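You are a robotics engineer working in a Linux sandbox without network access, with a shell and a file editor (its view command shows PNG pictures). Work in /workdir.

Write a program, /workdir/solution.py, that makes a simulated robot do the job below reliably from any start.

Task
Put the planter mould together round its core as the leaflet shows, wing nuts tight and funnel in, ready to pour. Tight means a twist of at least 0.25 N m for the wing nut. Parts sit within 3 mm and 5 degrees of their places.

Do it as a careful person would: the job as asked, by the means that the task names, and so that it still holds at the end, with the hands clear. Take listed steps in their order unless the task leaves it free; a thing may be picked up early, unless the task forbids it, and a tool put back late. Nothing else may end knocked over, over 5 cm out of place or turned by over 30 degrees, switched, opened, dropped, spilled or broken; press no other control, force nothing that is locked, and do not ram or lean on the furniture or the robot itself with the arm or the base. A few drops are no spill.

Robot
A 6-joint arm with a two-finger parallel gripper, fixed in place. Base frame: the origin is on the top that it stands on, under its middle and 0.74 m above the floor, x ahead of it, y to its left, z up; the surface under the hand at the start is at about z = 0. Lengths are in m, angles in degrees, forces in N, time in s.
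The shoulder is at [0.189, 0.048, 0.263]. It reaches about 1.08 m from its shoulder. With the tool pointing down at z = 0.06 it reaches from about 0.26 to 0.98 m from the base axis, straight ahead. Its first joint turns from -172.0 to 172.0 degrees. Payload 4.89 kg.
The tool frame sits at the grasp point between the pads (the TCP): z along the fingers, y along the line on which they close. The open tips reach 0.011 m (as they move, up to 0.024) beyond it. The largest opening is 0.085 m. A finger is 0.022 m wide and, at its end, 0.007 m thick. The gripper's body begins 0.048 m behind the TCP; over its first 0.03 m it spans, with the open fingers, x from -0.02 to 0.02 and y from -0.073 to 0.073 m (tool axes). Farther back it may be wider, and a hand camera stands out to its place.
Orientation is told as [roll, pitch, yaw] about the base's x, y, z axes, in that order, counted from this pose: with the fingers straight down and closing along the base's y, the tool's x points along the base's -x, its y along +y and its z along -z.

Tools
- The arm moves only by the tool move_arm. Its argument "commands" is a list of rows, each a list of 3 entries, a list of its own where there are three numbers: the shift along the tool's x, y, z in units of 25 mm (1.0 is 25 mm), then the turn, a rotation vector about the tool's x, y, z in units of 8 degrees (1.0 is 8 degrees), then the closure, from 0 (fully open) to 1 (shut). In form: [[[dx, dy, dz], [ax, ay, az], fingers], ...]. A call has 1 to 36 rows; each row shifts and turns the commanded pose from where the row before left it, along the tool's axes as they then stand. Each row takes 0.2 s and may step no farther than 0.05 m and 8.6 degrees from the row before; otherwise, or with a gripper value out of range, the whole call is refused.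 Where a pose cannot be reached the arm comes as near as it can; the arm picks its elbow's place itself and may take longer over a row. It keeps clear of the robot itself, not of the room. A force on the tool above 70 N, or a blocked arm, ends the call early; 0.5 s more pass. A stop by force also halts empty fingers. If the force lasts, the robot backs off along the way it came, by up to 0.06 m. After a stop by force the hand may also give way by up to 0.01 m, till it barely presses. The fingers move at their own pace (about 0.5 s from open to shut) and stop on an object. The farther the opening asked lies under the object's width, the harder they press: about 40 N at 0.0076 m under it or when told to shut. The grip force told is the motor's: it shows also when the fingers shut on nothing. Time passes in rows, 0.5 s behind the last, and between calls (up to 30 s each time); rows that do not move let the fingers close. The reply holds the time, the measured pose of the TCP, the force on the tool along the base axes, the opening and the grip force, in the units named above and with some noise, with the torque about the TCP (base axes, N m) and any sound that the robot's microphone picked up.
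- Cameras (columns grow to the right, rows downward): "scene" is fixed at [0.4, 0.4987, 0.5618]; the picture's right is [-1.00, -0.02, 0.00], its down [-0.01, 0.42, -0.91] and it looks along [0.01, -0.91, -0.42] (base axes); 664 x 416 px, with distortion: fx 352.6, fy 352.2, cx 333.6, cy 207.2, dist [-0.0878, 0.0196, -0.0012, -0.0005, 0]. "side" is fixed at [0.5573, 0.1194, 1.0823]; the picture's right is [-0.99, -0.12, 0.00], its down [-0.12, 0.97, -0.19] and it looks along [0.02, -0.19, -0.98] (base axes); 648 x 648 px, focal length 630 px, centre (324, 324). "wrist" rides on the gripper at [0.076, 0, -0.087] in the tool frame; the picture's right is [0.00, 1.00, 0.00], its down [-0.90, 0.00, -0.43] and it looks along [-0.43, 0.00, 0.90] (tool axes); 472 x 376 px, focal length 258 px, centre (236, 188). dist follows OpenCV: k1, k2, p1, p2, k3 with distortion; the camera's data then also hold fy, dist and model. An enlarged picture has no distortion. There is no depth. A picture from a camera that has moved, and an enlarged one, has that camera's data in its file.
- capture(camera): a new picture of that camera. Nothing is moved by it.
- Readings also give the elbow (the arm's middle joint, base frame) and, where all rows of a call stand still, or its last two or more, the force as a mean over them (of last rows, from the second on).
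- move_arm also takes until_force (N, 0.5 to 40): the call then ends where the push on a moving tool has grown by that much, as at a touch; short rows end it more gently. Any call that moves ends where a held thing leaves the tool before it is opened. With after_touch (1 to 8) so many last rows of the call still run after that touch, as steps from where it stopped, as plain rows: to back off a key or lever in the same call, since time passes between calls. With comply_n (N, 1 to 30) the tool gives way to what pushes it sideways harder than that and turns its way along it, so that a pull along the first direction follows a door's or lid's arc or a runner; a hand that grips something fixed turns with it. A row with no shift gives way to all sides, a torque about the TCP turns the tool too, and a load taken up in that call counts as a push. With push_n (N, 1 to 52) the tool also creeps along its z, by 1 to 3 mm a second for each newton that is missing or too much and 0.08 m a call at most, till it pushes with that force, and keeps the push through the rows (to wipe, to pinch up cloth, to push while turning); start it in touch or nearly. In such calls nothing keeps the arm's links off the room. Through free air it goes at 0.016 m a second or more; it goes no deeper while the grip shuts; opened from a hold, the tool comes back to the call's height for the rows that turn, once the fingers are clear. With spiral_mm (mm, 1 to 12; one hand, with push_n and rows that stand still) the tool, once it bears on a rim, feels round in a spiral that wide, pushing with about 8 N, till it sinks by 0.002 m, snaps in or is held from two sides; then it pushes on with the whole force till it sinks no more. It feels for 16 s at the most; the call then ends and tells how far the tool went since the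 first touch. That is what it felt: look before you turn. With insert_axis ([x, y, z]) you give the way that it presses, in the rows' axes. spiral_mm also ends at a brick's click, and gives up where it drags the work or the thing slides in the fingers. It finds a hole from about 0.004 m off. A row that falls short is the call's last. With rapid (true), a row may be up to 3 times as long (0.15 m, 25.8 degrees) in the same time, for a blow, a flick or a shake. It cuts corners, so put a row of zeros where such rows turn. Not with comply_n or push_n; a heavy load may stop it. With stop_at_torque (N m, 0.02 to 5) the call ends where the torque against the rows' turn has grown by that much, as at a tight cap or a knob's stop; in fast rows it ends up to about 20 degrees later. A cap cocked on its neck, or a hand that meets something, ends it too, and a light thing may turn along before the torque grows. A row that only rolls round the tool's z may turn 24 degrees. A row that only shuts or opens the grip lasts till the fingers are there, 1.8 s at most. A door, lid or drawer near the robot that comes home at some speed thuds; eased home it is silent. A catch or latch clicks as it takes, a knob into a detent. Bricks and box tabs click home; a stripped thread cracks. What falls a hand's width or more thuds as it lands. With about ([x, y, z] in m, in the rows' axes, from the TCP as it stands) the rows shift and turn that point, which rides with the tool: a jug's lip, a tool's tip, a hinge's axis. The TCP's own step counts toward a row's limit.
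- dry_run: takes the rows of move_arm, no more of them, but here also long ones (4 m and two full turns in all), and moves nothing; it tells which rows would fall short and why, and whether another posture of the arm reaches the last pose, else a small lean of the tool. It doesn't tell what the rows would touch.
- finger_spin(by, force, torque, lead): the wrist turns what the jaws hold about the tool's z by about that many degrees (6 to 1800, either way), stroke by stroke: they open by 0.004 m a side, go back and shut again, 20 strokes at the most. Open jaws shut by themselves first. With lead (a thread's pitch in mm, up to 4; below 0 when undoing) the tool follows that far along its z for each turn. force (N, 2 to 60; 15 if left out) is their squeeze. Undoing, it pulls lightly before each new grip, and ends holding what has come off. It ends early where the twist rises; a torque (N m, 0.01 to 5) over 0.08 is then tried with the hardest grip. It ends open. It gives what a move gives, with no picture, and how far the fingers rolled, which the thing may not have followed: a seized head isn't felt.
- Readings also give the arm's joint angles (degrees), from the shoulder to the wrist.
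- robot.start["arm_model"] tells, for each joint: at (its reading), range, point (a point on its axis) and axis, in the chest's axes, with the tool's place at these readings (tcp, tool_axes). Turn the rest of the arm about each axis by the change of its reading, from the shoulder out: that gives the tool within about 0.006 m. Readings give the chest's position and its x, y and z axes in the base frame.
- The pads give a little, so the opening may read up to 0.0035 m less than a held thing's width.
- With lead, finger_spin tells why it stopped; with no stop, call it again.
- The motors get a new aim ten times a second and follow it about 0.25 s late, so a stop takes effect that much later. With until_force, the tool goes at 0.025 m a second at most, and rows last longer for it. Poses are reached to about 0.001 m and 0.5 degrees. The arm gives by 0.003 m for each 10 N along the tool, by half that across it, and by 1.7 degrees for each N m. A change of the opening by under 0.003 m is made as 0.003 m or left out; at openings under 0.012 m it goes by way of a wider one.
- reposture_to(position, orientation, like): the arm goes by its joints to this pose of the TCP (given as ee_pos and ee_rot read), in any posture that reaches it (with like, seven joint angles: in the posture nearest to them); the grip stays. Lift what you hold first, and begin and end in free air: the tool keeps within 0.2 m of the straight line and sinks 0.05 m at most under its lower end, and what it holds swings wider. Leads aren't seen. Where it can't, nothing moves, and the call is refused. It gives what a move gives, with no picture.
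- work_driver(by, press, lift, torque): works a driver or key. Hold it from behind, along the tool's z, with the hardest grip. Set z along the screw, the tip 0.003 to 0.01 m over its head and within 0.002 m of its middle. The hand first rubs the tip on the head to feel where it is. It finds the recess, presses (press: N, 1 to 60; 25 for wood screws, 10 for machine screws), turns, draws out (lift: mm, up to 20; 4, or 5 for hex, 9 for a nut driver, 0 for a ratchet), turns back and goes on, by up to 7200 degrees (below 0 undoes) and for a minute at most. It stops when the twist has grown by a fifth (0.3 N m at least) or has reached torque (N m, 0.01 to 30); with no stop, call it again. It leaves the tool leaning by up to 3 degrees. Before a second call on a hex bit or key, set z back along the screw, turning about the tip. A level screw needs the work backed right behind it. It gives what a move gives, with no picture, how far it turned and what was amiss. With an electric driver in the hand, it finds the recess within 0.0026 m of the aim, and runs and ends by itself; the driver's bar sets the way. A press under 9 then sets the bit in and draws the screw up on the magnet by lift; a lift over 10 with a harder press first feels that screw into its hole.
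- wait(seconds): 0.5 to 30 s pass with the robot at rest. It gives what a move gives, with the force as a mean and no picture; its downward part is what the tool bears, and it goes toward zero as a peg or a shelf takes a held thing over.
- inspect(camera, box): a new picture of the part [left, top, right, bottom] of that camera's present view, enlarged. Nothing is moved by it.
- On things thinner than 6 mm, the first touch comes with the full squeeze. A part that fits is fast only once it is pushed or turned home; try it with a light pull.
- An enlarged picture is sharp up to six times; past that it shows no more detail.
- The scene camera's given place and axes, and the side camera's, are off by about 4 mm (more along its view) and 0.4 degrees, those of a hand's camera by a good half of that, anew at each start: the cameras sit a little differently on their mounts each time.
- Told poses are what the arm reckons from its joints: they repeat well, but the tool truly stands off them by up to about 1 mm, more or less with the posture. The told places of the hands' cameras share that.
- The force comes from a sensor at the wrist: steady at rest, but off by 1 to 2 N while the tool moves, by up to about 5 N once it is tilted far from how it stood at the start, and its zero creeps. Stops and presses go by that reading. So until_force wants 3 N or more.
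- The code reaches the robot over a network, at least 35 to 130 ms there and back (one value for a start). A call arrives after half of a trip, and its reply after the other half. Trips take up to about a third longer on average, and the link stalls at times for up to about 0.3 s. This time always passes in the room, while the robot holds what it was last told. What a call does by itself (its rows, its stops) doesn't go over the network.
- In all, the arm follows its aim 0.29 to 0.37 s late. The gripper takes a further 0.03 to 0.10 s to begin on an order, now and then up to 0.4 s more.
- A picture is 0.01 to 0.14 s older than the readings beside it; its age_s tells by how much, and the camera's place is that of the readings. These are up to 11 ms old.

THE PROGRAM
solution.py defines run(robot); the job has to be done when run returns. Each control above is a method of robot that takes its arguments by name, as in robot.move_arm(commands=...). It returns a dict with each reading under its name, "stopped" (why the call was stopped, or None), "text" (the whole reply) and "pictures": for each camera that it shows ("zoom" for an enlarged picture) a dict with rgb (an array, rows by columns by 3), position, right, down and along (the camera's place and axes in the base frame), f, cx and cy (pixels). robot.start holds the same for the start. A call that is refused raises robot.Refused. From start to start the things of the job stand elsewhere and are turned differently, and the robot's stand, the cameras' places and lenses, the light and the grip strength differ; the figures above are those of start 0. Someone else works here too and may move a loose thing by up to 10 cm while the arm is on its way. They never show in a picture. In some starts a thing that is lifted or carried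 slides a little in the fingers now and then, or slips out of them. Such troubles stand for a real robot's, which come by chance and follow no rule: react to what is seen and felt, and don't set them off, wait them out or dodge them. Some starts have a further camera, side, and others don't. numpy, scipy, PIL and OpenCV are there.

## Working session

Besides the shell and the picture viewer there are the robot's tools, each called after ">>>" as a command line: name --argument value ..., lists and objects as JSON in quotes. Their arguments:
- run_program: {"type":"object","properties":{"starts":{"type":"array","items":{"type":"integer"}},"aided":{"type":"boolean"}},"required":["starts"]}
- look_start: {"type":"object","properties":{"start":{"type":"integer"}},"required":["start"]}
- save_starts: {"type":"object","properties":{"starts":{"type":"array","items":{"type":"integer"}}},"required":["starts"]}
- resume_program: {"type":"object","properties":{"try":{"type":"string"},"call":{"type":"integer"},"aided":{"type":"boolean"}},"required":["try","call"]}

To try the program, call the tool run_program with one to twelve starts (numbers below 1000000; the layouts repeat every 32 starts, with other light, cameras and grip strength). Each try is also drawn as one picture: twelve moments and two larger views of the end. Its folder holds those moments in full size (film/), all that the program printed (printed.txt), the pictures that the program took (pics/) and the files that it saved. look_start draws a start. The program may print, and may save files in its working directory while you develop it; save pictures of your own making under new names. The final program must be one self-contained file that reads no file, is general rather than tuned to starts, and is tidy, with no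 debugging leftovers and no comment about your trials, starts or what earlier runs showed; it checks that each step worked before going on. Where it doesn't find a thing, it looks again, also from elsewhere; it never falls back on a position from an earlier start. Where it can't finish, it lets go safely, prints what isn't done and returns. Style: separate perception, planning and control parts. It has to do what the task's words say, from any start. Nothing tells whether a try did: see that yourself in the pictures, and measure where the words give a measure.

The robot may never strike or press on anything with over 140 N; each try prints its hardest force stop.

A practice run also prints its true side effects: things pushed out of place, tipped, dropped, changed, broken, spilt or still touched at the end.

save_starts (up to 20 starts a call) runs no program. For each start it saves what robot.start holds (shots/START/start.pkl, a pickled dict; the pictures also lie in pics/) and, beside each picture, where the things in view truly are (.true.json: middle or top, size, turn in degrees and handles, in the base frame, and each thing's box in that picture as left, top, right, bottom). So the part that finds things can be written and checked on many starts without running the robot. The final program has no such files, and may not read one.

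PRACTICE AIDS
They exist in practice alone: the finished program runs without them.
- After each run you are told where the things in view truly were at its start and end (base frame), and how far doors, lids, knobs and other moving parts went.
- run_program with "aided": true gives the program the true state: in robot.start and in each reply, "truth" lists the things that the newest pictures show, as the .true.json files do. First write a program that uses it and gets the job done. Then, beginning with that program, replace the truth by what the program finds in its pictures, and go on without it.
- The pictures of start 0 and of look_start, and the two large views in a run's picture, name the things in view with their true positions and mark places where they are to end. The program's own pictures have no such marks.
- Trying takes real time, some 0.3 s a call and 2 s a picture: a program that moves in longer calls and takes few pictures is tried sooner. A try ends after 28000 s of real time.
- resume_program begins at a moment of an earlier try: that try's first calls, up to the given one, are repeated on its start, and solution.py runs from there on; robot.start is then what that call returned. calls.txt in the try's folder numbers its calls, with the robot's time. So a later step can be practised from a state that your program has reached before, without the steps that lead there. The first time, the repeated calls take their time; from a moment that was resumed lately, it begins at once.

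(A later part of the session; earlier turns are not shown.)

```bash
cd /workdir && cat src/g2_hand.py src/h_job.py
```

```text
# ======================================================================================
# Control: taking parts up, setting them down and seating them
# ======================================================================================

class Hand:
    """Moves one part at a time. While it holds one, `hold` is that part's pose in the tool frame."""

    OVER_STUDS, SKIM = 0.15, 0.6 * MM

    def __init__(self, scout):
        self.scout, self.arm, self.eyes, self.world = scout, scout.arm, scout.eyes, scout.world
        self.holding, self.grasp, self.hold, self.origin = False, None, None, None

    @property
    def part(self):
        return Part(self.grasp.kind, self.arm.pose @ self.hold)

    @property
    def gripping(self):
        return self.holding and self.arm.width > 0.6 * self.grasp.pinch.width

    def pick(self, part, grasp):
        arm, planned, pinch = self.arm, part.pose, grasp.pinch
        arm.opening = pinch.opening
        self.scout.travel(backed_off(part.pose @ grasp.tool, Planner.APPROACH), arm.opening)
        if not locate([part], self.eyes.close(part.points), play_of(part, 2.5, 3), self.world.things(but=part)):
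            raise Mishap(f"the {part.kind.name} is not where it was seen")
        if max(np.divide(gap(planned, part.pose), (0.006, 10))) > 1:
            raise Mishap(f"the {part.kind.name} lies otherwise than planned for")
        grasp = min((other for other in grasps_of(part) if other.pinch is pinch),
                    key=lambda other: gap(other.tool, grasp.tool)[1], default=grasp)
        tool = part.pose @ grasp.tool
        if arm.go(backed_off(tool, 0.045), backed_off(tool, 0.02), step=0.005, until_force=8) or arm.go(
                arm.steered(tool), step=0.004, until_force=8):
            self.let_go(pinch)
            raise Mishap(f"the hand met something on its way to the {part.kind.name}")
        if not self._shut_on(pinch, part.points[:, 2].min() * part.stray):
            self.let_go(pinch)
            raise Mishap(f"the fingers did not close on the {part.kind.name} as planned")
        self.holding, self.grasp, self.hold, self.origin = True, grasp, inverse(arm.pose) @ part.pose, arm.aim
        self.world.loose.remove(part)
        if self._move(shift(z=0.025) @ arm.aim, step=0.008, **({"until_force": 15} if part.stray else {})):
            raise Mishap(f"the {part.kind.name} is caught on something")

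    def _shut_on(self, pinch, ground):
        """Whether the fingers stop where they should. They reach farther as they shut, so near the ground they feel for it."""
        arm, planned, openings = self.arm, self.arm.pose, [0]
        spread, shut = (apply(arm.pose, box_corners(*hand_boxes(width)))[:2, :, 2].min() for width in (arm.width, pinch.width))
        if shut < ground + 3 * MM:
            touched = arm.go(shift(z=ground - spread - 5 * MM) @ arm.aim, step=1.5 * MM, until_force=4)
            arm.settle(shift(z=spread - shut + self.SKIM) @ arm.pose if touched else planned)
            openings.insert(0, pinch.width - 6 * MM)
        for opening in openings:
            arm.grip(opening)
            if abs(arm.width - pinch.width) > 4 * MM:
                return False
        return True

    def set_down(self, goal):
        """Sets the held part on the table, the same way up as in the goal as far as there is room for that."""
        self._carry(shift(z=0.03) @ goal)
        self._look_at_held()
        part, space = self.part, self.scout.space()
        levelled = swung(part.pose, part.pose[:3, :3] @ goal[2, :3], UP)
        for pose in straight(part.pose, levelled, degrees=3)[::-1] + [part.pose]:
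            pose = part.kind.grounded(pose)
            if space.admits(shift(z=2.5 * MM) @ pose @ inverse(self.hold), self.grasp.pinch.opening, 2 * MM):
                break
        self._steer(shift(z=0.01) @ pose)
        self._move(self._aim_for(shift(z=-3 * MM) @ pose), step=0.002, until_force=5)
        if self.part.points[:, 2].min() > 5 * MM:
            raise Mishap(f"the {part.kind.name} met something above the table")
        self.world.loose.append(self.part)
        self.let_go(self.grasp.pinch)

    def insert(self, seat, place):
        """Lowers the held part into its seat, at a place in the plate's frame, till it rests; keeps hold of it.

        A nut is left to drop the last bit of the way, since pressing on it may flip it out of the fingers.
        """
        low = seat.entry + Planner.HOVER
        forces, end = ((8, 8, 8), 1.5 * MM) if seat.kind is NUT else ((8, 15, 25), -2.5 * MM)
        if self.OVER_STUDS - place[2, 3] > low + 0.025:
            self._carry(shift(z=self.OVER_STUDS - place[2, 3]) @ self.world.plate.pose @ place)
            self._look_at_both()
        for force in forces:
            self._carry(shift(z=low) @ self.world.plate.pose @ place)
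            self._look_at_both()
            goal = self.world.plate.pose @ place
            if not self.scout.space().admits(goal @ inverse(self.hold), self.grasp.pinch.width + 0.008, 0.5 * MM):
                raise Mishap(f"the {seat.kind.name} has slid too far in the fingers")
            self._lower(seat, goal, low, end, force)
            if self.part.pose[2, 3] - goal[2, 3] < max(end, 0) + 1.5 * MM:
                return
            self._move(self._aim_for(shift(z=low) @ goal), step=0.008)
        raise Mishap(f"the {seat.kind.name} does not go into its place")

    def _lower(self, seat, goal, height, end, force):
        """A side piece comes down a little outside its place, clear of its neighbours, and is then drawn in."""
        outward = shift(*goal[:3, 0] * 3 * MM) if seat.kind is SIDE else np.eye(4)
        self._steer(shift(z=height) @ outward @ goal)
        way = [shift(z=7 * MM) @ outward @ goal, shift(z=6 * MM) @ goal] if seat.kind is SIDE else []
        if not way or not self._move(*map(self._aim_for, way), step=0.005, until_force=force):
            self._move(self._aim_for(shift(z=end) @ goal), step=0.002, until_force=force)

    def shove(self, part, start, end):
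        """Pushes a part with the shut fingers; it then has to be found again."""
        arm = self.arm
        arm.grip(0)
        self.scout.travel(shift(z=0.05) @ start, 0)
        if not arm.go(arm.steered(start), step=0.005, until_force=6):
            arm.go(arm.steered(end), step=0.005, until_force=8)
        self.world.loose.remove(part)
        self.world.lost = Part(part.kind, shift(*0.8 * (arm.pose - start)[:2, 3]) @ part.pose)
        arm.go(shift(z=0.05) @ arm.aim, step=0.012)

    def let_go(self, pinch):
        self.arm.grip(pinch.opening)
        self.holding = False
        self.arm.go(backed_off(self.arm.aim, Planner.APPROACH), step=0.012)

    def put_back(self):
        """Lowers what is still held where it came from, or else where the hand is, till it touches, and lets it go."""
        arm, kind = self.arm, self.grasp.kind
        if arm.width > 3 * MM:
            try:
                if np.linalg.norm((self.part.centre - self.world.plate.centre)[:2]) < 0.12:
                    arm.go(shift(z=max(0.01, self.OVER_STUDS - self.part.points[:, 2].min())) @ arm.aim)
                self._carry(shift(z=0.04) @ self.origin @ self.hold)
            except Mishap as mishap:
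                print(f"Setting it down here: {mishap}.")
        if arm.width > 3 * MM:
            arm.go(shift(z=self.origin[2, 3] - arm.aim[2, 3] - 2 * MM) @ arm.aim, step=0.004, until_force=5)
        self.world.lost = self.part if self.gripping else Part(kind, kind.lying(0, *self.part.centre[:2], 0))
        if arm.width > 3 * MM:
            self.let_go(self.grasp.pinch)
        self.holding, arm.opening = False, self.grasp.pinch.opening

    def _aim_for(self, pose):
        return self.arm.steered(pose @ inverse(self.hold))

    def _move(self, *poses, **options):
        stopped = self.arm.go(*poses, **options)
        self._check_grip(None if "until_force" in options else stopped)
        return stopped

    def _check_grip(self, stopped):
        if not self.gripping:
            raise Mishap(f"the {self.grasp.kind.name} slipped out of the fingers")
        if stopped:
            raise Mishap(f"stopped with the {self.grasp.kind.name}: {stopped}")

    def _carry(self, pose):
        self.scout.travel(pose @ inverse(self.hold), self.grasp.pinch.width, apply(self.hold, self.grasp.kind.points[::3]))

    def _steer(self, pose):
        self._check_grip(self.arm.settle(pose @ inverse(self.hold)))

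    def _look_at_held(self):
        """Finds how the part sits in the fingers; whether it shows there."""
        picture = self.eyes.close(self.part.points)
        part = self.part
        pads = self.arm.pose @ shift(z=finger_reach(self.arm.width) - 0.006)
        spun = part.kind.period or self.grasp.slant > 3 or part.kind is COLLAR
        shows = locate([part], picture, leeway(2, 0.7, 2, 1.5, 4, 2 if spun else 0), self.world.things(), about=pads)
        self.hold = inverse(picture.tool) @ part.pose
        return shows

    def _look_at_both(self):
        if not self._look_at_held():
            raise Mishap(f"the {self.grasp.kind.name} does not show between the fingers")
        if not self.world.locate_mould(self.eyes.wide(), self.part):
            raise Mishap("the mould is not where it was seen")


# ======================================================================================
# Control: screwing a wing nut down
# ======================================================================================

class NutDriver:
    """Takes a nut that sits on its stud by the hub, and runs it down in half turns."""

    THREAD, PRESS, HOVER, WIDE = 7.2 * MM, 1.5 * MM, 0.04, 0.054
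    LAST_ROLL, TIGHT = 90.0, 0.5

    def __init__(self, scout):
        self.scout, self.arm, self.eyes, self.world = scout, scout.arm, scout.eyes, scout.world
        self.lean = np.eye(4)

    def screw_down(self, seat):
        self._choose_lean(seat)
        wings = heading((self.world.plate.pose @ self._look(seat))[:3, 0])
        torque = self._tighten(seat, wings)
        place = self._look(seat)
        if seat.pose[2, 3] - place[2, 3] < self.THREAD - 3 * MM:
            raise Mishap("the wing nut is stiff before it is down")
        self.world.accept(seat.pose @ shift(z=-self.THREAD) @ turn("z", heading(place[:3, 0])))
        print(f"A wing nut is down and tight at {torque:.2f} N m.")

    def _tool(self, seat, wings):
        """The pose in which the pads take the hub, with their tips just above the clamp bar."""
        hub = (self.world.plate.pose @ seat.pose)[:3, 3] + (9 * MM - self.THREAD) * UP
        return shift(*hub) @ self.lean @ shift(z=finger_reach(0.017) - 4.5 * MM) @ turn("z", wings) @ TOOL_DOWN

    def _hover(self, seat, roll):
        outward = heading((self.world.plate.pose @ seat.pose)[:3, 3] - self.scout.kinematics.base)
        return backed_off(self._tool(seat, outward + roll), self.HOVER)

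    def _choose_lean(self, seat):
        """The hand stands upright over the stud, or leans as little as the arm needs to get there."""
        space = self.scout.space()
        for angle, way in itertools.product(range(9), range(0, 360, 30)):
            self.lean = turn("z", way) @ turn("y", angle) @ turn("z", -way)
            if space.admits(self._hover(seat, 0), self.WIDE, 2 * MM):
                return
        raise Mishap("the stud is out of reach")

    def _look(self, seat):
        """The nut's place on its stud, as it shows from above."""
        world = self.world
        self.arm.opening = self.WIDE
        for roll in (0, 70, -70):
            self.scout.travel(self._hover(seat, roll), self.WIDE)
            if not world.locate_mould(self.eyes.wide(), world.newest):
                raise Mishap("the mould is not where it was seen")
            middle = world.plate.pose @ seat.pose @ shift(z=-self.THREAD / 2)
            nuts = [Part(NUT, middle @ turn("z", yaw)) for yaw in range(0, 180, 30)]
            picture = self.eyes.close(np.vstack([nut.points for nut in nuts]))
            fit = max((Fit([nut], [picture], leeway(0.6, 0.6, 3, 2, 2, 10), world.things()) for nut in nuts),
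                      key=lambda fit: fit.score)
            if fit.score > 0.5:
                world.on_trial = (seat, inverse(world.plate.pose) @ fit.poses[0])
                return world.on_trial[1]
        world.lost, world.on_trial = world.newest, None
        raise Mishap("the wing nut is not on its stud")

    def _tighten(self, seat, wings):
        """Turns the nut, whose wings have the given heading, till it is tight; returns the twist that it took."""
        arm = self.arm
        tool = self._tool(seat, heading(arm.pose[:3, 1]) - 90)
        arm.go(arm.steered(backed_off(tool, self.HOVER)))
        if arm.go(arm.steered(tool), step=0.005, until_force=8):
            raise Mishap("the hand met something on its way to the wing nut")
        axis = arm.steered(tool)[:3, 3]
        for _ in range(30):
            arm.go(frame(arm.aim[:3, :3], axis), step=0.004)
            self._roll(wrap(arm.joints[5] + heading(arm.pose[:3, 0]) - wings + 75, 180) - 75 - arm.joints[5], 22.5)
            idle_force, idle_torque = arm.force, arm.torque[2]
            arm.grip(0)
            if not 0.013 < arm.width < 0.023:
                arm.grip(self.WIDE)
                raise Mishap("the fingers did not close on the wing nut's hub")
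            arm.go(shift(z=-self.PRESS) @ arm.aim)
            stopped = self._roll(self.LAST_ROLL - arm.joints[5], 12, stop_at_torque=0.15)
            axis[:2] += np.clip(0.1 * (arm.force - idle_force)[:2], -1, 1) * MM
            tight = stopped and self._pull_tight(idle_torque)
            wings, torque = heading(arm.pose[:3, 0]), arm.torque[2] - idle_torque
            arm.grip(self.WIDE)
            if tight:
                return torque
        raise Mishap("the wing nut does not come tight")

    def _pull_tight(self, idle_torque):
        """Turns on in small steps while the nut resists; whether its twist came to what is wanted."""
        arm, high = self.arm, 0
        for step in range(20):
            arm.follow([arm.aim @ turn("z", 3.5)] * 3)
            twist_now = arm.torque[2] - idle_torque
            high = high + 1 if twist_now > self.TIGHT - 0.05 else 0
            if high == 2 or twist_now > self.TIGHT + 0.15:
                return True
            if arm.joints[5] > 165 or (step > 2 and twist_now < 0.1):
                break
        return False

    def _roll(self, degrees, step, **options):
        angles = np.linspace(0, degrees, int(abs(degrees) / step) + 2)[1:]
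        return self.arm.follow([self.arm.aim @ turn("z", angle) for angle in angles], **options)


# ======================================================================================
# The job
# ======================================================================================

class Job:
    """Works through the leaflet's steps; after a mishap it frees the hand, looks again and tries anew."""

    ATTEMPTS = 30

    def __init__(self, robot):
        self.scout, self.seats = Scout(robot), leaflet_steps()
        self.arm, self.world, self.hand = self.scout.arm, self.scout.world, Hand(self.scout)
        self.driver, self.doubted = NutDriver(self.scout), []
        self.start_afresh()

    def start_afresh(self):
        """Forgets the grasps, parts, spots and views that have been tried for the last seat."""
        self.shunned, self.misfits, self.awkward, self.used_spots, self.scout.used_views = [], [], [], [], []

    @property
    def open_seats(self):
        return [seat for seat in self.seats if seat not in self.world.seated]

    def run(self):
        try:
            self.persist(self.prepare, 6)
            self.start_afresh()
            for seat in self.seats:
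                self.persist(lambda: self.advance(seat), self.ATTEMPTS)
                self.start_afresh()
        except Missing as reason:
            print(f"Stopped: {reason}. Not in place: {', '.join(seat.kind.name for seat in self.open_seats)}.")
        else:
            print("The mould is assembled, the wing nuts are tight and the funnel is in.")
        self.stand_clear()

    def persist(self, action, attempts):
        for _ in range(attempts):
            try:
                self.free_hand()
                if action():
                    return
            except Mishap as mishap:
                print(f"Trying again: {mishap}.")
        raise Missing("too many attempts failed")

    def prepare(self):
        self.scout.survey()
        return True

    def advance(self, last):
        """Brings a part a step nearer to the first open seat; whether all seats up to the given one are filled."""
        world = self.world
        self.scout.find_plate()
        if world.lost:
            self.clear_up()
        while self.doubted and not world.on_trial:
            world.on_trial = (self.doubted[0], world.seated.pop(self.doubted.pop(0)))
            self.confirm()
        if not world.on_trial:
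            self.fetch(self.open_seats[0])
        if world.on_trial and world.on_trial[0].kind is NUT:
            self.driver.screw_down(world.on_trial[0])
        elif world.on_trial:
            self.confirm()
        return not set(self.open_seats) & set(self.seats[:self.seats.index(last) + 1])

    def clear_up(self):
        """Finds the lost part. One lost at the mould may have knocked what stands free there out of its place."""
        world = self.world
        if np.linalg.norm((world.lost.centre - world.plate.centre)[:2]) < 0.15 and world.lost.kind in (SIDE, COLLAR):
            self.doubted = [seat for seat in world.seated if seat.kind is SIDE]
        self.scout.find_lost()

    def fetch(self, seat):
        """Puts a part into the seat, or down where it can be taken better."""
        world, hand = self.world, self.hand
        part = self.scout.find(seat.kind, self.rank)
        space = self.scout.space(but=part)
        spots = free_spots(world.floor, space, part, self.used_spots[-2:])
        unfit = [pinch for pinch in self.misfits if self.misfits.count(pinch) > 1]
        plan = Planner(space, part, seat.goals(world.plate), spots, self.shunned, unfit).first_transfer()
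        if plan is None:
            return self.make_way(part, space, spots)
        grasp, stop = plan
        self.shunned.append(part.pose @ grasp.tool)
        hand.pick(part, grasp)
        if stop.grasps is not None:
            hand.set_down(stop.pose)
            self.shunned, self.used_spots = [], self.used_spots + [stop.pose[:2, 3]]
            return
        place = inverse(world.plate.pose) @ stop.pose
        try:
            hand.insert(seat, place)
        except Mishap:
            if not hand.gripping and np.linalg.norm((hand.part.pose - stop.pose)[:2, 3]) < 0.03:
                world.on_trial = (seat, place)
            self.misfits += [grasp.pinch] * hand.gripping
            raise
        hand.let_go(grasp.pinch)
        world.on_trial = (seat, place)

    def make_way(self, part, space, spots):
        """A part that cannot be taken is next planned for with fewer scruples, and after that pushed elsewhere."""
        world = self.world
        self.awkward.append(part.centre)
        if not part.stray or self.misfits:
            part.stray, self.misfits = True, []
            return
        fixed = [world.bystanders] + [thing.points for thing in world.things() if thing not in world.loose]
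        stroke = shove_of(space, part, world.floor, fixed, spots, len(self.awkward))
        if stroke is None:
            raise Mishap(f"there is no way to take the {part.kind.name}")
        self.hand.shove(part, *stroke)

    def rank(self, part):
        troubles = sum(np.linalg.norm(part.centre - place) < 0.03 for place in self.awkward)
        in_the_way = np.linalg.norm((part.centre - self.world.plate.centre)[:2]) < 0.1
        return troubles - 2.5 * in_the_way + np.linalg.norm(part.centre - self.arm.pose[:3, 3])

    def confirm(self):
        """Counts the part on trial as seated if it shows in its place, else as lost."""
        world, scout = self.world, self.scout
        for view in range(3):
            if view:
                scout.go_to_see(world.newest.centre, 0.2, used=scout.used_views)
                if not world.locate_mould(scout.eyes.wide(), world.newest):
                    raise Mishap("the mould is not where it was seen")
            scout.used_views.append(apply(self.arm.pose, scout.eyes.mount[:3, 3]))
            part, goal = world.newest, world.newest
            spread = leeway(1.5, 1.5, 1.5, 1.5, 1.5, 2 if part.kind.period else 0)
            shows = locate([part], scout.eyes.close(part.points), spread, world.things())
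            if shows and np.linalg.norm(part.centre - goal.centre) < 2.5 * MM and gap(part.pose, goal.pose)[1] < 4:
                return world.accept(world.on_trial[1])
        world.lost, world.on_trial = goal, None
        raise Mishap(f"the {part.kind.name} does not sit in its place")

    def free_hand(self):
        if self.hand.holding and self.world.on_trial:
            self.hand.let_go(self.hand.grasp.pinch)
        elif self.hand.holding:
            self.hand.put_back()

    def stand_clear(self):
        try:
            self.free_hand()
            if self.world.plate:
                self.scout.go_to_see(self.world.plate.centre, 0.45)
        except Mishap as mishap:
            print(f"Staying here: {mishap}.")


def run(robot):
    Job(robot).run()
```

```bash
cd /workdir && cat src/e1_space.py; cat dev/nutrig.py; cat dev/logger.py
```

```text
# ======================================================================================
# Planning: free space and routes
# ======================================================================================

PLINTH_POINTS = surface_points(PLINTH, 12 * MM)
PLINTH_EDGES = np.vstack([np.linspace(*ends, 100) for ends in PLINTH.vertices[PLINTH.edges[PLINTH.crease]]])
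POLE, POLE_RADIUS, POLE_HEAD = np.array([-0.08, -0.17, 0.0]), 0.06, 0.815


def distance_to_links(points, starts, ends, radii):
    """The least distance between some points and some capsules."""
    along = ends - starts
    lengths = np.sum(along * along, axis=1, keepdims=True)
    ahead = along @ points.T - np.sum(along * starts, axis=1, keepdims=True)
    share = np.clip(ahead / lengths, 0, 1)
    squares = np.einsum("ij,ij->i", points, points) - 2 * starts @ points.T + share * (share * lengths - 2 * ahead)
    return np.min(np.sqrt(np.maximum(squares.min(axis=1) + np.sum(starts * starts, axis=1), 0)) - radii)


def distances_to_hand(points, opening):
    """For each box of the hand, its distance from the nearest of some points given in the tool frame."""
    low, high = hand_boxes(opening)[..., None]
    outside = np.maximum(np.abs(np.ascontiguousarray(points.T) - (low + high) / 2) - (high - low) / 2, 0)
    return np.sqrt(np.min(np.einsum("ijk,ijk->ik", outside, outside), axis=1, initial=1.0))


class Space:
    """What stands round the arm: a cloud of points, the table top, and the wall as (normal, offset)."""

    AMPLE, ELBOW_ROOM = 0.03, np.array([20, 20, 20, 18, 18, 6]) * MM

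    def __init__(self, kinematics, clouds, wall):
        self.kinematics, self.wall = kinematics, wall
        self.cloud = np.vstack([PLINTH_POINTS, PLINTH_EDGES, *clouds])
        self.tree = cKDTree(self.cloud)
        things = np.vstack(clouds + [np.array([[9.0, 0.0, 0.0]])])
        self.sparse = things[np.unique(np.floor(things / 0.015), axis=0, return_index=True)[1]]

    def room(self, joints, opening, load=None):
        """The free room round the fingers, and round the rest of the hand, the arm and a load (tool-frame points)."""
        tool, links = self.kinematics.chain(joints)
        near = self.cloud[self.tree.query_ball_point(apply(tool, np.array([0.01, 0, -0.06])), 0.125)]
        corners = apply(tool, box_corners(*hand_boxes(opening)))
        hand = np.minimum(distances_to_hand(apply(inverse(tool), near), opening), corners[..., 2].min(axis=1))
        normal, offset = self.wall
        starts, ends, radii = (column[2:] for column in links)
        rest = [self.AMPLE, hand[2:].min(), offset - (corners @ normal).max(),
                distance_to_links(self.sparse, starts, ends, radii + self.ELBOW_ROOM),
                distance_to_links(PLINTH_POINTS, starts, ends, radii + 0.003),
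                distance_to_links(POLE[None], starts[1:3] * (1, 1, 0), ends[1:3] * (1, 1, 0), np.array([0.095, 0.09])),
                np.min(np.minimum(starts[:, 2], ends[:, 2]) - radii) - 0.01,
                np.min(offset - np.maximum(starts @ normal, ends @ normal) - radii) - 0.01,
                distance_to_links(corners.reshape(-1, 3), *(column[:5] for column in links)) - 0.005,
                distance_to_links(np.array([starts[-1], ends[-1]]), *(column[:4] for column in links)) - 0.055]
        low, high = self.kinematics.swing(joints[1])
        outer = np.vstack([corners.reshape(-1, 3), ends[-3:]])
        rest += [(1 + min(joints[0] - low, high - joints[0])) * 5 * MM,
                 max(POLE_HEAD - ends[2, 2], (joints[0] + 90) * 5 * MM),
                 *((np.linalg.norm(joints[:5] - posture) - Kinematics.BERTH) * 5 * MM for posture in self.kinematics.barred),
                 np.linalg.norm((outer - POLE)[:, :2], axis=1).min() - POLE_RADIUS]
        if load is not None:
            points = apply(tool, load)
            rest += [self.tree.query(points, distance_upper_bound=self.AMPLE)[0].min(), points[:, 2].min()]
        return min(hand[:2].min(), self.AMPLE), min(rest)

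    def admits(self, pose, opening, margin):
        joints = self.kinematics.solve(pose)
        return joints is not None and min(self.room(joints, opening)) > margin


class Router:
    """Finds a short free way for the hand, and what it carries, through poses above the way's two ends."""

    LEVELS, CRUISE = (0.0, 0.03, 0.06, 0.09, 0.13, 0.18, 0.25, 0.35), 0.08

    def __init__(self, space, opening, load=None):
        self.space, self.kinematics, self.opening, self.load = space, space.kinematics, opening, load
        self.outline = np.vstack([*box_corners(*hand_boxes(opening)), *([] if load is None else [load])])

    def route(self, start, end):
        """The way's legs, each a list of poses, one a row; None if there is no way."""
        nodes = [self.kinematics.solve(pose, margin=0, bend=0) for pose in (start, end)]
        if nodes[0] is None or nodes[1] is None:
            return None
        self.ends = [(pose[:3, 3], self._room(joints)) for pose, joints in zip((start, end), nodes)]
        off_pole = [np.r_[joints[0] - np.copysign(angle, joints[0]), joints[1:]] for joints in nodes for angle in (8, 16, 28)]
        nodes = np.array(nodes + off_pole + [joints for pose in (start, end) for joints in self._above(pose)])
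        poses = np.array([self.kinematics.chain(joints)[0] for joints in nodes])
        steps = poses[:, None, :3, 3] - poses[:, :3, 3]
        lengths = np.linalg.norm(steps, axis=2) / 0.046 + np.linalg.norm(nodes[:, None] - nodes, axis=2) / 25 + 4
        high = np.array([apply(pose, self.outline)[:, 2].min() >= self.CRUISE for pose in poses])
        steep = np.linalg.norm(steps[..., :2], axis=2) < 0.03 + np.abs(steps[..., 2])
        lengths *= steep | (high & high[:, None])
        ways = itertools.chain((self._shortest(nodes, lengths.copy(), margin) for margin in (0.018, 0.008, 0.003)),
                               (self._explore(nodes, margin) for margin in (0.01, 0.003)))
        way = next(filter(None, ways), None)
        return way and [self._rows(a, b) for a, b in zip(way, way[1:])]

    def _above(self, pose):
        """Joint angles for the pose raised, set upright, and drawn toward the middle of the arm's reach."""
        upright = swung(pose, pose[:3, 2], -UP)
        out = (pose[:3, 3] - self.kinematics.base) * (1, 1, 0)
        for level, share, turned in itertools.product(self.LEVELS, (0, 0.15, 0.4, 1), (pose, upright)):
            joints = self.kinematics.solve(shift(*(share * (unit(out) * 0.5 - out) + level * UP)) @ turned, 1.0, 8.0)
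            if joints is not None and (turned is pose or gap(pose, upright)[1] > 3):
                low, high = self.kinematics.swing(joints[1])
                yield np.r_[np.clip(joints[0], low + 6, high - 6), joints[1:]]

    def _shortest(self, nodes, lengths, margin):
        """Takes the shortest way and checks it, striking out what is blocked and shunning its like, till one is free."""
        free = set()
        for _ in range(150):
            before, way = dijkstra(lengths, indices=1, return_predecessors=True)[1], [0]
            while before[way[-1]] >= 0:
                way.append(before[way[-1]])
            if way[-1] != 1:
                return None
            for a, b in [(a, a) for a in way[1:-1]] + list(zip(way, way[1:])):
                if (a, b) not in free and not self._leg_is_free(nodes[a], nodes[b], margin):
                    lengths[[a, b]] *= 1.0 + 0.2 * (np.array([[a], [b]]) > 1) if a != b else 0
                    lengths[a, b] = lengths[b, a] = 0
                    lengths[:, [a, b]] = lengths[[a, b]].T
                    break
                free.add((a, b))
            else:
                return list(nodes[way])
        return None

    def _explore(self, nodes, margin):
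        """Grows trees of free legs from the way's two ends, toward random postures, till they meet."""
        random, trees = np.random.default_rng(0), ([[nodes[0]]], [[nodes[1]]])
        for side in (0, 1) * 200:
            aim = np.clip(random.choice(nodes) + random.normal(0, 12, 6), nodes.min(axis=0), nodes.max(axis=0))
            branch = min(trees[side], key=lambda way: self._length(way[-1], aim))
            tip = branch[-1] + (aim - branch[-1]) * min(1.0, 12 / self._length(branch[-1], aim))
            if self._leg_is_free(branch[-1], tip, margin):
                trees[side].append(branch + [tip])
                facing = min(trees[1 - side], key=lambda way: self._length(way[-1], tip))
                if self._leg_is_free(tip, facing[-1], margin):
                    return self._shortened((branch + [tip] + facing[::-1])[::-1 if side else 1], margin)
        return None

    def _shortened(self, way, margin):
        if len(way) < 3:
            return way
        ahead = next((k for k in range(len(way) - 1, 1, -1) if self._leg_is_free(way[0], way[k], margin)), 1)
        return way[:1] + self._shortened(way[ahead:], margin)

    @staticmethod
    def _length(a, b):
        """Roughly how many centimetres the hand goes between two postures."""
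        return np.abs(b - a) @ (0.8, 0.8, 0.6, 0.4, 0.3, 0.12) + 1e-9

    def _room(self, joints):
        return min(self.space.room(joints, self.opening, self.load))

    def _leg_is_free(self, a, b, margin):
        """Near the way's ends less room is asked: about what there is at the end, and more with the distance from it."""
        count, growth = 1 + int(self._length(a, b)), min(0.25, 25 * margin)
        for k in sorted(range(1, count + 1), key=lambda k: -(k & -k)):
            joints = a + (b - a) * k / count
            place = self.kinematics.chain(joints)[0][:3, 3]
            near_ends = [room - 0.3 * abs(room) - 0.5 * MM + growth * np.linalg.norm((place - at) * (1, 1, 0.1))
                         for at, room in self.ends]
            if self._room(joints) < min(margin, *near_ends):
                return False
        return True

    def _rows(self, a, b):
        count = 1
        while True:
            shares = np.arange(count + 1) / count
            shares -= 0.08 * np.sin(2 * np.pi * shares)
            poses = [self.kinematics.chain(a + (b - a) * share)[0] for share in shares]
            excess = max(np.max(np.divide(gap(p, q), (0.046, 8.0))) for p, q in zip(poses, poses[1:]))
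            if excess <= 1:
                return poses[1:]
            count = max(count + 1, int(count * excess))
RNG=np.random.default_rng()
_p=_print
def print(*a,**k):
    if 'file' in k: return _p(*a,**k)
    log('##',*a)
def toss(job,seat):
    arm,world,scout,drv=job.arm,job.world,job.scout,job.driver
    wings=heading((world.plate.pose@world.on_trial[1])[:3,0])
    now=heading(arm.pose[:3,0]); wings=now+wrap(wings-now,180)
    tool=shift(z=drv.THREAD+0.001)@drv._tool(seat,wings+180)
    scout.travel(backed_off(tool,0.04),drv.WIDE); arm.go(arm.steered(tool),step=0.005,until_force=8); arm.grip(0)
    arm.go(shift(z=0.04)@arm.aim,step=0.01); world.on_trial=None
    edge=RNG.random()<0.25; space=scout.space()
    part=Part(NUT,NUT.lying(1,*arm.pose[:2,3],0))
    for _ in range(200):
        if edge:
            p=np.array([RNG.choice([-1,1])*0.116,RNG.uniform(-.06,.06),0]) if RNG.random()<.6 else np.array([RNG.uniform(-.1,.1),RNG.choice([-1,1])*0.081,0])
            p=apply(world.plate.pose,p)[:2]
        else:
            if not _: spots=free_spots(world.floor,space,part,[])
            p=spots[RNG.integers(len(spots))]+RNG.normal(0,0.015,2)
        pose=shift(*p,0.06 if edge else 0.036)@turn('z',RNG.uniform(0,360))@turn('x',RNG.choice([-1,1])*RNG.uniform(40,55))@turn('y',RNG.uniform(-15,15))@TOOL_DOWN
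        if space.admits(pose,0.04,0.004) and space.admits(shift(z=.04)@pose,0.04,0.004):
            try: scout.travel(pose,0.02); break
            except Mishap: 
                if arm.width<0.005: break
    arm.grip(0.04); arm.go(shift(z=.04)@arm.aim); log('TOSSED','edge' if edge else 'free')
    world.lost=Part(NUT,NUT.lying(1,*arm.pose[:2,3],0))
def _run(robot):
    job=Job(robot); world=job.world; done=0
    try:
        job.persist(job.prepare,6); job.start_afresh()
        for seat in job.seats[:8]:
            job.persist(lambda: job.advance(seat),30); job.start_afresh()
        def step():
            log('== ADVANCE'); job.scout.find_plate()
            if world.lost: job.clear_up()
            if not world.on_trial: job.fetch(seat)
            if world.on_trial:
                job.driver._choose_lean(seat); job.driver._look(seat); return True
        def rank(part): return np.linalg.norm((part.centre-LASTP[0])[:2])
        LASTP=[job.arm.pose[:3,3]]; job.rank=rank
        while SIM[0]<1350:
            seat=job.seats[8+RNG.integers(2)]
            Hand.SKIM=[0.6*MM,-0.4*MM][RNG.integers(2)]; log('VARIANT %.1f'%(Hand.SKIM*1e3))
            job.persist(step,30); job.start_afresh(); done+=1
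            toss(job,seat); LASTP[0]=job.arm.pose[:3,3]
    except (Missing,Mishap) as m: _p('ended:',m); log('ENDED',m)
    _p('cycles',done)
import pickle,time,traceback,sys,resource
from PIL import Image
np.set_printoptions(precision=2,suppress=True,linewidth=200)
LOG=open('log.txt','w'); N=[0]; T0=time.process_time(); SIM=[0.0]; CALLS=[0]
def log(*a): print('%4d %5.0f %4.0f'%(CALLS[0],SIM[0],time.process_time()-T0),*a,file=LOG,flush=True)
_print=print
def print(*a,**k):
    if 'file' in k: return _print(*a,**k)
    _print(*a); log('##',*a)
def dpose(A,B): return np.r_[(B[:3,3]-A[:3,3])*1e3,np.degrees(rotation_vector(B@inverse(A)))]
def where(p):
    r=min(range(len(p.kind.rests)),key=lambda r:angle_between(p.pose[2,:3],p.kind.rests[r][2,:3]))
    return '%s@%.0f,%.0f,%.0f y%.0f r%d'%(p.kind.name[:4],*(p.centre*1e3),heading(p.pose[:3,0]),r)
def snap(name,pic,parts,others=(),extra=None):
    im=pic.rgb.copy()
    try:
        if parts:
            P,n=visible_edges(pic,parts,others)
            if len(P):
                u=pic.pixels(P); d=pic.distance_to_edge(u,n)
                for (x,y),e in zip(np.rint(u).astype(int),d): im[y,x:x+2]=(0,255,0) if e<1.6 else (255,0,255)
    except Exception as x: log('snap',repr(x))
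    N[0]+=1; Image.fromarray(im).save('o%03d_%s.jpg'%(N[0],name),quality=88)
    pickle.dump(dict(png=cv2.imencode('.png',pic.rgb)[1],f=pic.f,centre=pic.centre,told=pic.told,tool=pic.tool,opening=pic.opening,lens=pic.lens.copy(),parts=[(p.kind.name,p.pose) for p in parts],others=[(p.kind.name,p.pose) for p in others],extra=extra),open('o%03d_%s.pkl'%(N[0],name),'wb'))
    return 'o%03d'%N[0]
FITS=[]
_Fit=Fit
class Fit(_Fit):
    def __init__(s,*a,**k):
        _Fit.__init__(s,*a,**k); FITS.append(s)
        if 'lens_spread' in k:
            log('calib %.2f'%s.score,dpose(s.parts[0].pose,s.poses[0]),s.lens_change*1e3)
_locate=locate
def locate(parts,picture,spread,others,about=None):
    FITS.clear(); before=[p.pose for p in parts]; ok=_locate(parts,picture,spread,others,about); who=sys._getframe(1).f_code.co_name.strip('_').replace('look_at_','')
    A=FITS[0].about
    log('  fit',snap(who,picture,parts,others,dict(before=before,spread=spread,about=about)),who,parts[0].kind.name[:4],'/'.join('%.2f'%f.score for f in FITS),'' if ok else 'FAIL',dpose(A,parts[0].pose@inverse(before[0])@A).round(1))
    return ok
_recognise=recognise
def recognise(picture,blob,hidden,others,kinds):
    p=_recognise(picture,blob,hidden,others,kinds); g=p.grade if p else 0
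    c=picture.ground(np.argwhere(blob).mean(0)[::-1],0)
    log('  rec',snap('rec',picture,[p] if p else [],others,dict(blob=np.packbits(blob),hidden=np.packbits(hidden))) if g>0.25 or SAVEALL else '-','%.2f'%g,where(p) if p else 'none at %s'%(None if c is None else (c[:2]*1e3).round()),'like %.2f'%(likeness(picture,p,hidden) or 0) if p else '')
    return p
SAVEALL=False
_stray=recognise_stray
def recognise_stray(witnesses,kind,known,middle):
    p=_stray(witnesses,kind,known,middle)
    log('  STRAY',[snap('stray',w.picture,[p],known,dict(middle=middle,kind=kind.name)) for w in witnesses][0],len(witnesses),'%.2f'%p.grade,where(p),'tilt %.0f'%angle_between(p.pose[:3,2],UP),'middle',(middle*1e3).round())
    return p
def wrapm(cls,name,before=None,after=None):
    f=getattr(cls,name)
    def g(s,*a,**k):
        if before: before(s,*a,**k)
        r=f(s,*a,**k)
        if after: after(s,r,*a,**k)
        return r
    setattr(cls,name,g)
def _read(s,r,reply):
    SIM[0]=reply['time_s']; s.text=reply['text']
wrapm(Arm,'read',after=_read)
def _follow(s,r,poses,**k):
    snd=[l for l in s.text.split('\n') if 'sound' in l.lower() or 'heard' in l or 'microphone' in l]
    if r or k or snd or len(poses)==1 or len(poses)==3: log('   mv',len(poses),k or '','z%.1f'%(s.pose[2,3]*1e3),'off',dpose(s.aim,s.pose).round(1),'F',s.force.round(1),'Tz %.2f'%s.torque[2],'w%.1f'%(s.width*1e3),'q6 %.0f'%s.joints[5],'STOP '+r[:60] if r else '',*snd)
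    if (r or s._miss(s.aim)>2) and not any(x in (r or '') for x in ('left the tool','torque grew','force on the tool changed')): log('   TEXT',' / '.join(l for l in s.text.split('\n') if not l.startswith(('time','ee_','ft_','torque','width','grip_','joint','chest','elbow')))[:400],'q',s.joints.round(),'want',(poses[-1][:3,3]*1e3).round()); pickle.dump(dict(poses=poses,pose=s.pose,joints=s.joints),open('stop%03d.pkl'%CALLS[0],'wb'))
wrapm(Arm,'follow',after=_follow)
def _obs(s,pic,*a,**k):
    log(' observed',snap('wide',pic,s.things(),(),dict(foreign=np.packbits(s.floor.foreign),bare=np.packbits(s.floor.bare))),'eye',(pic.eye*1e3).round(),'lost' if s.plate_lost else '','foreign',s.floor.occupied.sum(),'|',', '.join(where(p) for p in s.loose))
wrapm(World,'observe',after=_obs)
wrapm(World,'place_leaflet',after=lambda s,r,pics: log('leaflet',where(s.leaflet) if s.leaflet else None,'wall %.1f %.3f'%(heading(s.wall[0]),s.wall[1]),[snap('survey',p,s.things()) for p in pics] if not s.plate else ''))
wrapm(Scout,'go_to_see',after=lambda s,r,t,d,**k: log(' see',(t*1e3).round(),d,r,'tilt %.0f'%angle_between(s.arm.pose[:3,2],-UP)))
wrapm(Scout,'sweep',before=lambda s,d,done,everywhere=False,kind=None: None if done() else log('sweep',d,everywhere))
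wrapm(Scout,'stray_at',before=lambda s,k,p,but=None: log(' stray_at',k.name,(p*1e3).round(),'second look' if but else ''))
wrapm(Eyes,'align',after=lambda s,r,*a: log('align',s.arm.offset*1e3,s.mount[:3,3]*1e3))
wrapm(Job,'advance',before=lambda s,seat: log('== ADVANCE',seat.kind.name,'rss',resource.getrusage(resource.RUSAGE_SELF).ru_maxrss//1024))
LAST=[None]
wrapm(Planner,'__init__',before=lambda s,sp,part,*a: LAST.__setitem__(0,part))
def _plan(s,r):
    if r is None:
        log(' plan NONE',s.effort); pickle.dump(dict(cloud=s.space.cloud,wall=s.space.wall,pose=s.start.pose,kind=LAST[0].kind.name,stray=LAST[0].stray,goals=[(g.pose,g.entry,g.tilt) for g in s.goals],spots=[t.pose[:2,3] for t in s.stages[::12][:3]]),open('plan%03d.pkl'%N[0],'wb'))
    else: log(' plan width %.0f slant %.0f tilt %.0f>%.0f'%(r[0].pinch.width*1e3,r[0].slant,*(angle_between((x.pose@r[0].tool)[:3,2],-UP) for x in (s.start,r[1]))),'final' if r[1].grasps is None else 'stage '+where(Part(r[0].kind,r[1].pose)),'effort',s.effort)
wrapm(Planner,'first_transfer',after=_plan)
def _route(s,r,a,b):
    if r is None:
        log(' NO ROUTE',(a[:3,3]*1e3).round(),(b[:3,3]*1e3).round(),getattr(s,'ends',None) and [round(e[1]*1e3,1) for e in s.ends]); pickle.dump(dict(cloud=s.space.cloud,wall=s.space.wall,a=a,b=b,opening=s.opening,load=s.load),open('route%03d.pkl'%CALLS[0],'wb'))
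wrapm(Router,'route',after=_route)
wrapm(Hand,'shove',before=lambda s,p,a,b: log(' SHOVE',where(p),((b-a)[:3,3]*1e3).round()))
wrapm(Hand,'_lower',after=lambda s,r,seat,goal,h,e,f: log('  lowered',f,dpose(goal,s.part.pose).round(1)))
def _nutlook(s,r,seat):
    f=max(FITS[-6:],key=lambda f:f.score); log('  nut',snap('nut',f.pictures[0],[Part(NUT,f.poses[0])],s.world.things()),sorted(round(f.score,2) for f in FITS[-6:])[::-2].__repr__().replace('np.float64',''),dpose(seat.pose,r@turn('z',-heading(r[:3,0]))).round(1))
wrapm(NutDriver,'_look',after=_nutlook)
wrapm(NutDriver,'_pull_tight',after=lambda s,r,idle: log('  TIGHT',r,'%.2f'%(s.arm.torque[2]-idle)))
class Counting:
    def __init__(s,r): s.r=r; s.start=r.start; s.Refused=r.Refused
    def __getattr__(s,n):
        def f(**k):
            CALLS[0]+=1; return getattr(s.r,n)(**k)
        return f
_run=run
def run(robot):
    try: _run(Counting(robot))
    except Exception:
        log(traceback.format_exc()); _print('CRASH',traceback.format_exc()[-300:])
    log('end','rss',resource.getrusage(resource.RUSAGE_SELF).ru_maxrss//1024)
```

```bash
cd /workdir && ls runs | grep 036; python3 t_nutstat.py 036 | tail -30; ls runs/036_start1114 | head -30; cut -c1-220 runs/036_start1114/printed.txt | head -80
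```

```text
026_start1036
028_start1036
036_start1089
036_start1095
036_start1098
036_start1102
036_start1104
036_start1106
036_start1114
036_start1118
036_start1119
036_start1121
level: Counter({'ok': 7, ' stopped on the way: stopped in row 13: ': 1, ' the wing nut slipped out of the fingers': 1})
rolled: Counter({'ok': 6, ' the fingers did not close on the wing n': 5, ' the wing nut slipped out of the fingers': 2, ' the wing nut is not on its stud.': 1})
roll 15 036_1106 tilt  6 slant  91 w 41.5 spin 15 depth [7.  4.4 0.6 0.5]  low1.4 ok
roll 17 036_1121 tilt 10 slant  88 w 36.4    the fingers did not close on the wing n
roll 17 036_1089 tilt 10 slant  88 w 41.7 spin -14 depth [0.3 0.8 7.4 4. ]  low1.4 ok
roll 15 036_1119 tilt 10 slant  87 w 42.0 spin 13 depth [ 9.1  2.3 -0.3  0.4]  low1.7 ok
roll  0 036_1121 tilt 10 slant  87 w 42.0 spin -0 depth [5.  1.7 5.4 1.1]   the wing nut slipped out of the fingers
roll 15 036_1095 tilt 10 slant  87 w 41.5 spin 14 depth [8.9 2.5 1.  1.5]  low1.3 ok
roll 15 036_1121 tilt 10 slant  86 w 41.6 spin 18 depth [ 9.   2.4 -0.3  0.4]  low1.8 ok
roll 15 036_1118 tilt 23 slant  74 w 41.8 spin 15 depth [ 8.   2.2 -2.  -1.7]  low2.5 ok
roll  0 036_1118 tilt 24 slant  73 w 0.0    stopped on the way: stopped in row 13: 
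roll 14 036_1104 tilt 28 slant  69 w 41.6 spin -14 depth [-1.7 -1.1  7.3  3.5]  low1.4  the wing nut is not on its stud.
roll 15 036_1121 tilt 30 slant  66 w 10.8    the wing nut slipped out of the fingers
roll 14 036_1095 tilt 32 slant  66 w 36.5    the fingers did not close on the wing n
roll 14 036_1095 tilt 32 slant  66 w 37.5    the fingers did not close on the wing n
roll 18 036_1095 tilt 32 slant  65 w 42.5 spin 17 depth [-4.2 -0.9  8.9 -1. ]   the wing nut slipped out of the fingers
roll 14 036_1095 tilt 32 slant  65 w 35.5    the fingers did not close on the wing n
roll 16 036_1095 tilt 36 slant  64 w 36.0    the fingers did not close on the wing n
calls.txt
film
film.png
log.txt
o001_survey.jpg
o001_survey.pkl
o002_survey.jpg
o002_survey.pkl
o003_survey.jpg
o003_survey.pkl
o004_survey.jpg
o004_survey.pkl
o005_rec.jpg
o005_rec.pkl
o006_locate_mould.jpg
o006_locate_mould.pkl
o007_rec.jpg
o007_rec.pkl
o008_rec.jpg
o008_rec.pkl
o009_rec.jpg
o009_rec.pkl
o010_rec.jpg
o010_rec.pkl
o011_rec.jpg
o011_rec.pkl
o012_rec.jpg
o012_rec.pkl
o013_rec.jpg
o013_rec.pkl
ended: too many attempts failed
cycles 0
```

```bash
cd /workdir && cut -c1-230 runs/036_start1114/log.txt | head -70; grep -n "def viewpoints" -A32 src/*.py | cut -d- -f3- 
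```

```text
   9    11    1 leaflet leaf@528,-537,132 y-89 r0 wall -8.1 0.727 ['o001', 'o002', 'o003', 'o004']
   9    11    1 sweep 0.45 False
  10    17    1  see [ 206. -502.    0.] 0.45 True tilt 0
  12    17    2   rec o005 0.94 plat@180,-529,66 y-165 r0 like 0.98
  12    17    2   fit o006 locate_mould plat 0.96  [ 0.  -0.  -0.2  0.   0.   0. ]
  13    17    2   rec o007 0.90 coll@225,-326,16 y0 r0 like 0.90
  14    17    4   rec o008 0.89 clam@366,-524,6 y80 r0 like 0.97
  15    17    5   rec - 0.15 wing@302,-235,8 y1 r1 like 0.65
  16    17    6   rec o009 0.96 funn@437,-251,24 y0 r0 like 0.98
  17    17    6   rec - 0.00 none at [  84. -364.] 
  18    17    7   rec o010 0.84 side@163,-718,32 y-115 r0 like 0.93
  19    17    8   rec o011 0.86 side@1,-802,33 y-37 r0 like 0.95
  20    17    9   rec o012 0.91 side@412,-801,32 y149 r0 like 0.98
  21    17   10   rec o013 0.87 side@248,-778,33 y-28 r0 like 0.97
  22    17   11   rec o014 0.66 wing@386,-881,8 y95 r1 like 0.86
  22    17   11  observed o015 eye [ 148. -407.  436.]  foreign 2173 | coll@225,-326,16 y0 r0, clam@366,-524,6 y80 r0, funn@437,-251,24 y0 r0, side@163,-718,32 y-115 r0, side@1,-802,33 y-37 r0, side@412,-801,32 y149 r0, side@248,-
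  23    30   11  see [ 175. -215.    0.] 0.45 True tilt 20
  25    30   12   rec o016 0.90 foot@63,-322,14 y68 r0 like 0.99
  26    30   13   rec - 0.11 wing@293,-231,8 y114 r1 like 0.47
  27    30   13   rec o017 0.91 core@206,-201,30 y0 r0 like 0.98
  27    30   13  observed o018 eye [ 171. -271.  446.]  foreign 362 | coll@225,-326,16 y0 r0, clam@366,-524,6 y80 r0, funn@437,-251,24 y0 r0, side@163,-718,32 y-115 r0, side@1,-802,33 y-37 r0, side@412,-801,32 y149 r0, side@248,-7
  28    40   13  see [  204. -1039.     0.] 0.45 True tilt 20
  30    40   14   rec o019 0.77 wing@156,-925,8 y-22 r1 like 0.93
  31    40   14   rec - 0.00 none at [ 403. -784.] 
  32    40   15  observed o020 eye [ 273. -952.  437.]  foreign 285 | coll@225,-326,16 y0 r0, clam@366,-524,6 y80 r0, funn@437,-251,24 y0 r0, side@163,-718,32 y-115 r0, side@1,-802,33 y-37 r0, side@412,-801,32 y149 r0, side@248,-7
  33    45   15  see [-184. -957.    0.] 0.45 True tilt 20
  34    45   15  observed o021 eye [-144. -918.  448.]  foreign 199 | coll@225,-326,16 y0 r0, clam@366,-524,6 y80 r0, funn@437,-251,24 y0 r0, side@163,-718,32 y-115 r0, side@1,-802,33 y-37 r0, side@412,-801,32 y149 r0, side@248,-7
  35    50   15  see [ 537. -986.    0.] 0.45 True tilt 35
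  37    50   16   rec - 0.19 core@558,-978,17 y112 r1 like 0.64
  38    50   16   rec - 0.00 none at [  558. -1078.] 
  41    50   16   rec - 0.00 none at [ 395. -777.] 
  41    50   16  observed o022 eye [ 494. -827.  418.]  foreign 392 | coll@225,-326,16 y0 r0, clam@366,-524,6 y80 r0, funn@437,-251,24 y0 r0, side@163,-718,32 y-115 r0, side@1,-802,33 y-37 r0, side@412,-801,32 y149 r0, side@248,-7
  44    62   16  see [164. 122.   0.] 0.45 True tilt 0
  46    62   18   rec - 0.14 wing@324,-191,8 y-41 r1 like 0.56
  46    62   18  observed o023 eye [254. 187. 440.]  foreign 353 | coll@225,-326,16 y0 r0, clam@366,-524,6 y80 r0, funn@437,-251,24 y0 r0, side@163,-718,32 y-115 r0, side@1,-802,33 y-37 r0, side@412,-801,32 y149 r0, side@248,-778,
  47    71   18  see [ 180. -529.   39.] 0.5 True tilt 0
  49    74   18  see [ 180. -529.   39.] 0.22 True tilt 0
  51    78   18  see [ 180. -529.   39.] 0.22 True tilt 0
  53    83   18  see [ 180. -529.   39.] 0.22 True tilt 0
  54    83   18 calib 0.97 [-1.59  2.88 -0.09  0.    0.   -0.12] [-0.74 -1.73 -1.03  1.32  2.54  3.04 -3.76]
  54    83   18 align [0.34 0.8  0.  ] [ 75.74  -0.   -86.42]
  54    83   18 leaflet leaf@526,-535,132 y-89 r0 wall 0.0 0.627 
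  54    83   18 == ADVANCE foot piece rss 331
  55    86   19  see [  63. -322.   14.] 0.28 True tilt 20
  56    86   19   fit o024 observe coll 0.93  [ 0.3  2.5 -0.2  0.   0.   0. ]
  57    86   19   rec o025 0.91 foot@62,-319,16 y68 r0 like 0.99
  58    86   19  observed o026 eye [  93. -340.  294.]  foreign 353 | coll@226,-323,15 y0 r0, clam@366,-524,6 y80 r0, funn@437,-251,24 y0 r0, side@163,-718,32 y-115 r0, side@1,-802,33 y-37 r0, side@412,-801,32 y149 r0, side@248,-7
  58    86   20  plan width 50 slant 15 tilt 15>15 final effort 88
  61    96   20   fit o027 pick foot 0.03/0.12 FAIL [ 0.  0.  0.  0.  0. -0.]
  61    96   20 ## Trying again: the foot piece is not where it was seen.
  61    96   20 == ADVANCE foot piece rss 331
  62   101   20  see [  62. -319.   16.] 0.28 True tilt 20
  63   101   20   fit o028 observe coll 0.87  [-0.3 -0.4  0.   0.   0.   0. ]
  64   101   20   rec o029 0.89 foot@-18,-297,16 y67 r0 like 0.99
  65   101   21  observed o030 eye [ 136. -250.  278.]  foreign 353 | coll@225,-324,15 y0 r0, clam@366,-524,6 y80 r0, funn@437,-251,24 y0 r0, side@163,-718,32 y-115 r0, side@1,-802,33 y-37 r0, side@412,-801,32 y149 r0, side@248,-7
  65   101   21  see [ -18. -297.   16.] 0.28 False tilt 20
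  65   101   21 ## Trying again: the foot piece is out of sight.
  65   101   21 == ADVANCE foot piece rss 331
  65   101   21  see [ -18. -297.   16.] 0.28 False tilt 20
  65   101   21 ## Trying again: the foot piece is out of sight.
  65   101   21 == ADVANCE foot piece rss 331
  65   101   21  see [ -18. -297.   16.] 0.28 False tilt 20
  65   101   21 ## Trying again: the foot piece is out of sight.
  65   101   21 == ADVANCE foot piece rss 331
  65   101   21  see [ -18. -297.   16.] 0.28 False tilt 20
  65   101   21 ## Trying again: the foot piece is out of sight.
  65   101   21 == ADVANCE foot piece rss 331
  65   101   21  see [ -18. -297.   16.] 0.28 False tilt 20
  65   101   21 ## Trying again: the foot piece is out of sight.
  65   101   21 == ADVANCE foot piece rss 331

    """Free tool poses that show a target of some size beside the fingers; best are those that are upright, near by and not used yet."""
    kinematics, found = space.kinematics, []
    for roll, lean, aside in itertools.product(rolls, (0, -20, 20, -35, 35), (0, -20, 20)):
        tool = turn("z", heading(target - kinematics.base)) @ turn("y", lean) @ turn("x", aside) @ turn("z", roll) @ TOOL_DOWN
        camera = tool @ mount
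        sight = unit(camera[:3, 2] - 0.2 * camera[:3, 1])
        place = target - camera[:3, 3] - distance * sight
        tool = shift(*place[:2], max(place[2], 0.15)) @ tool
        joints = kinematics.solve(tool, margin=6.0)
        if joints is not None:
            line = target - np.linspace(size, distance - 0.05, 12)[:, None] * sight
            cost = angle_between(sight, -UP) + 0.5 * np.hypot(lean, aside) + 0.06 * np.abs(joints - now).sum()
            cost += 40 * sum(angle_between(eye - target, -sight) < 16 for eye in used)
            cost += 100 * np.clip(2 - space.tree.query(line)[0].min() / 0.012, 0, 1)
            cost += 100 * (distance_to_links(line, *(column[:5] for column in kinematics.chain(joints)[1])) < 0.02)
            found.append((cost, tool, joints))
    for _, tool, joints in sorted(found, key=lambda entry: entry[0]):
        if min(space.room(joints, FULL_OPENING)) > 0.02:
            yield tool


def shove_of(space, part, floor, fixed, spots, attempt):
    """The two ends of a stroke with which the shut fingers push a hemmed-in part toward an open spot; or None.

    The part may brush loose things if it has to, but not run into the fixed ones, given as clouds of points.
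    From one attempt to the next the stroke passes through its middle or, to turn it, aside of that.
    It runs higher where the fingers find no room low down.
    """
    points, table, middle_of_table, strokes = part.points, floor.inside(0.02), floor.inside(0.05), []
    clouds = space.cloud, np.vstack([PLINTH_POINTS, PLINTH_EDGES, *fixed])
    anything, immovable = (cKDTree(cloud[cloud[:, 2] > points[:, 2].min() + 0.011]) for cloud in clouds)
    footprints = cKDTree(anything.data[:, :2])
```

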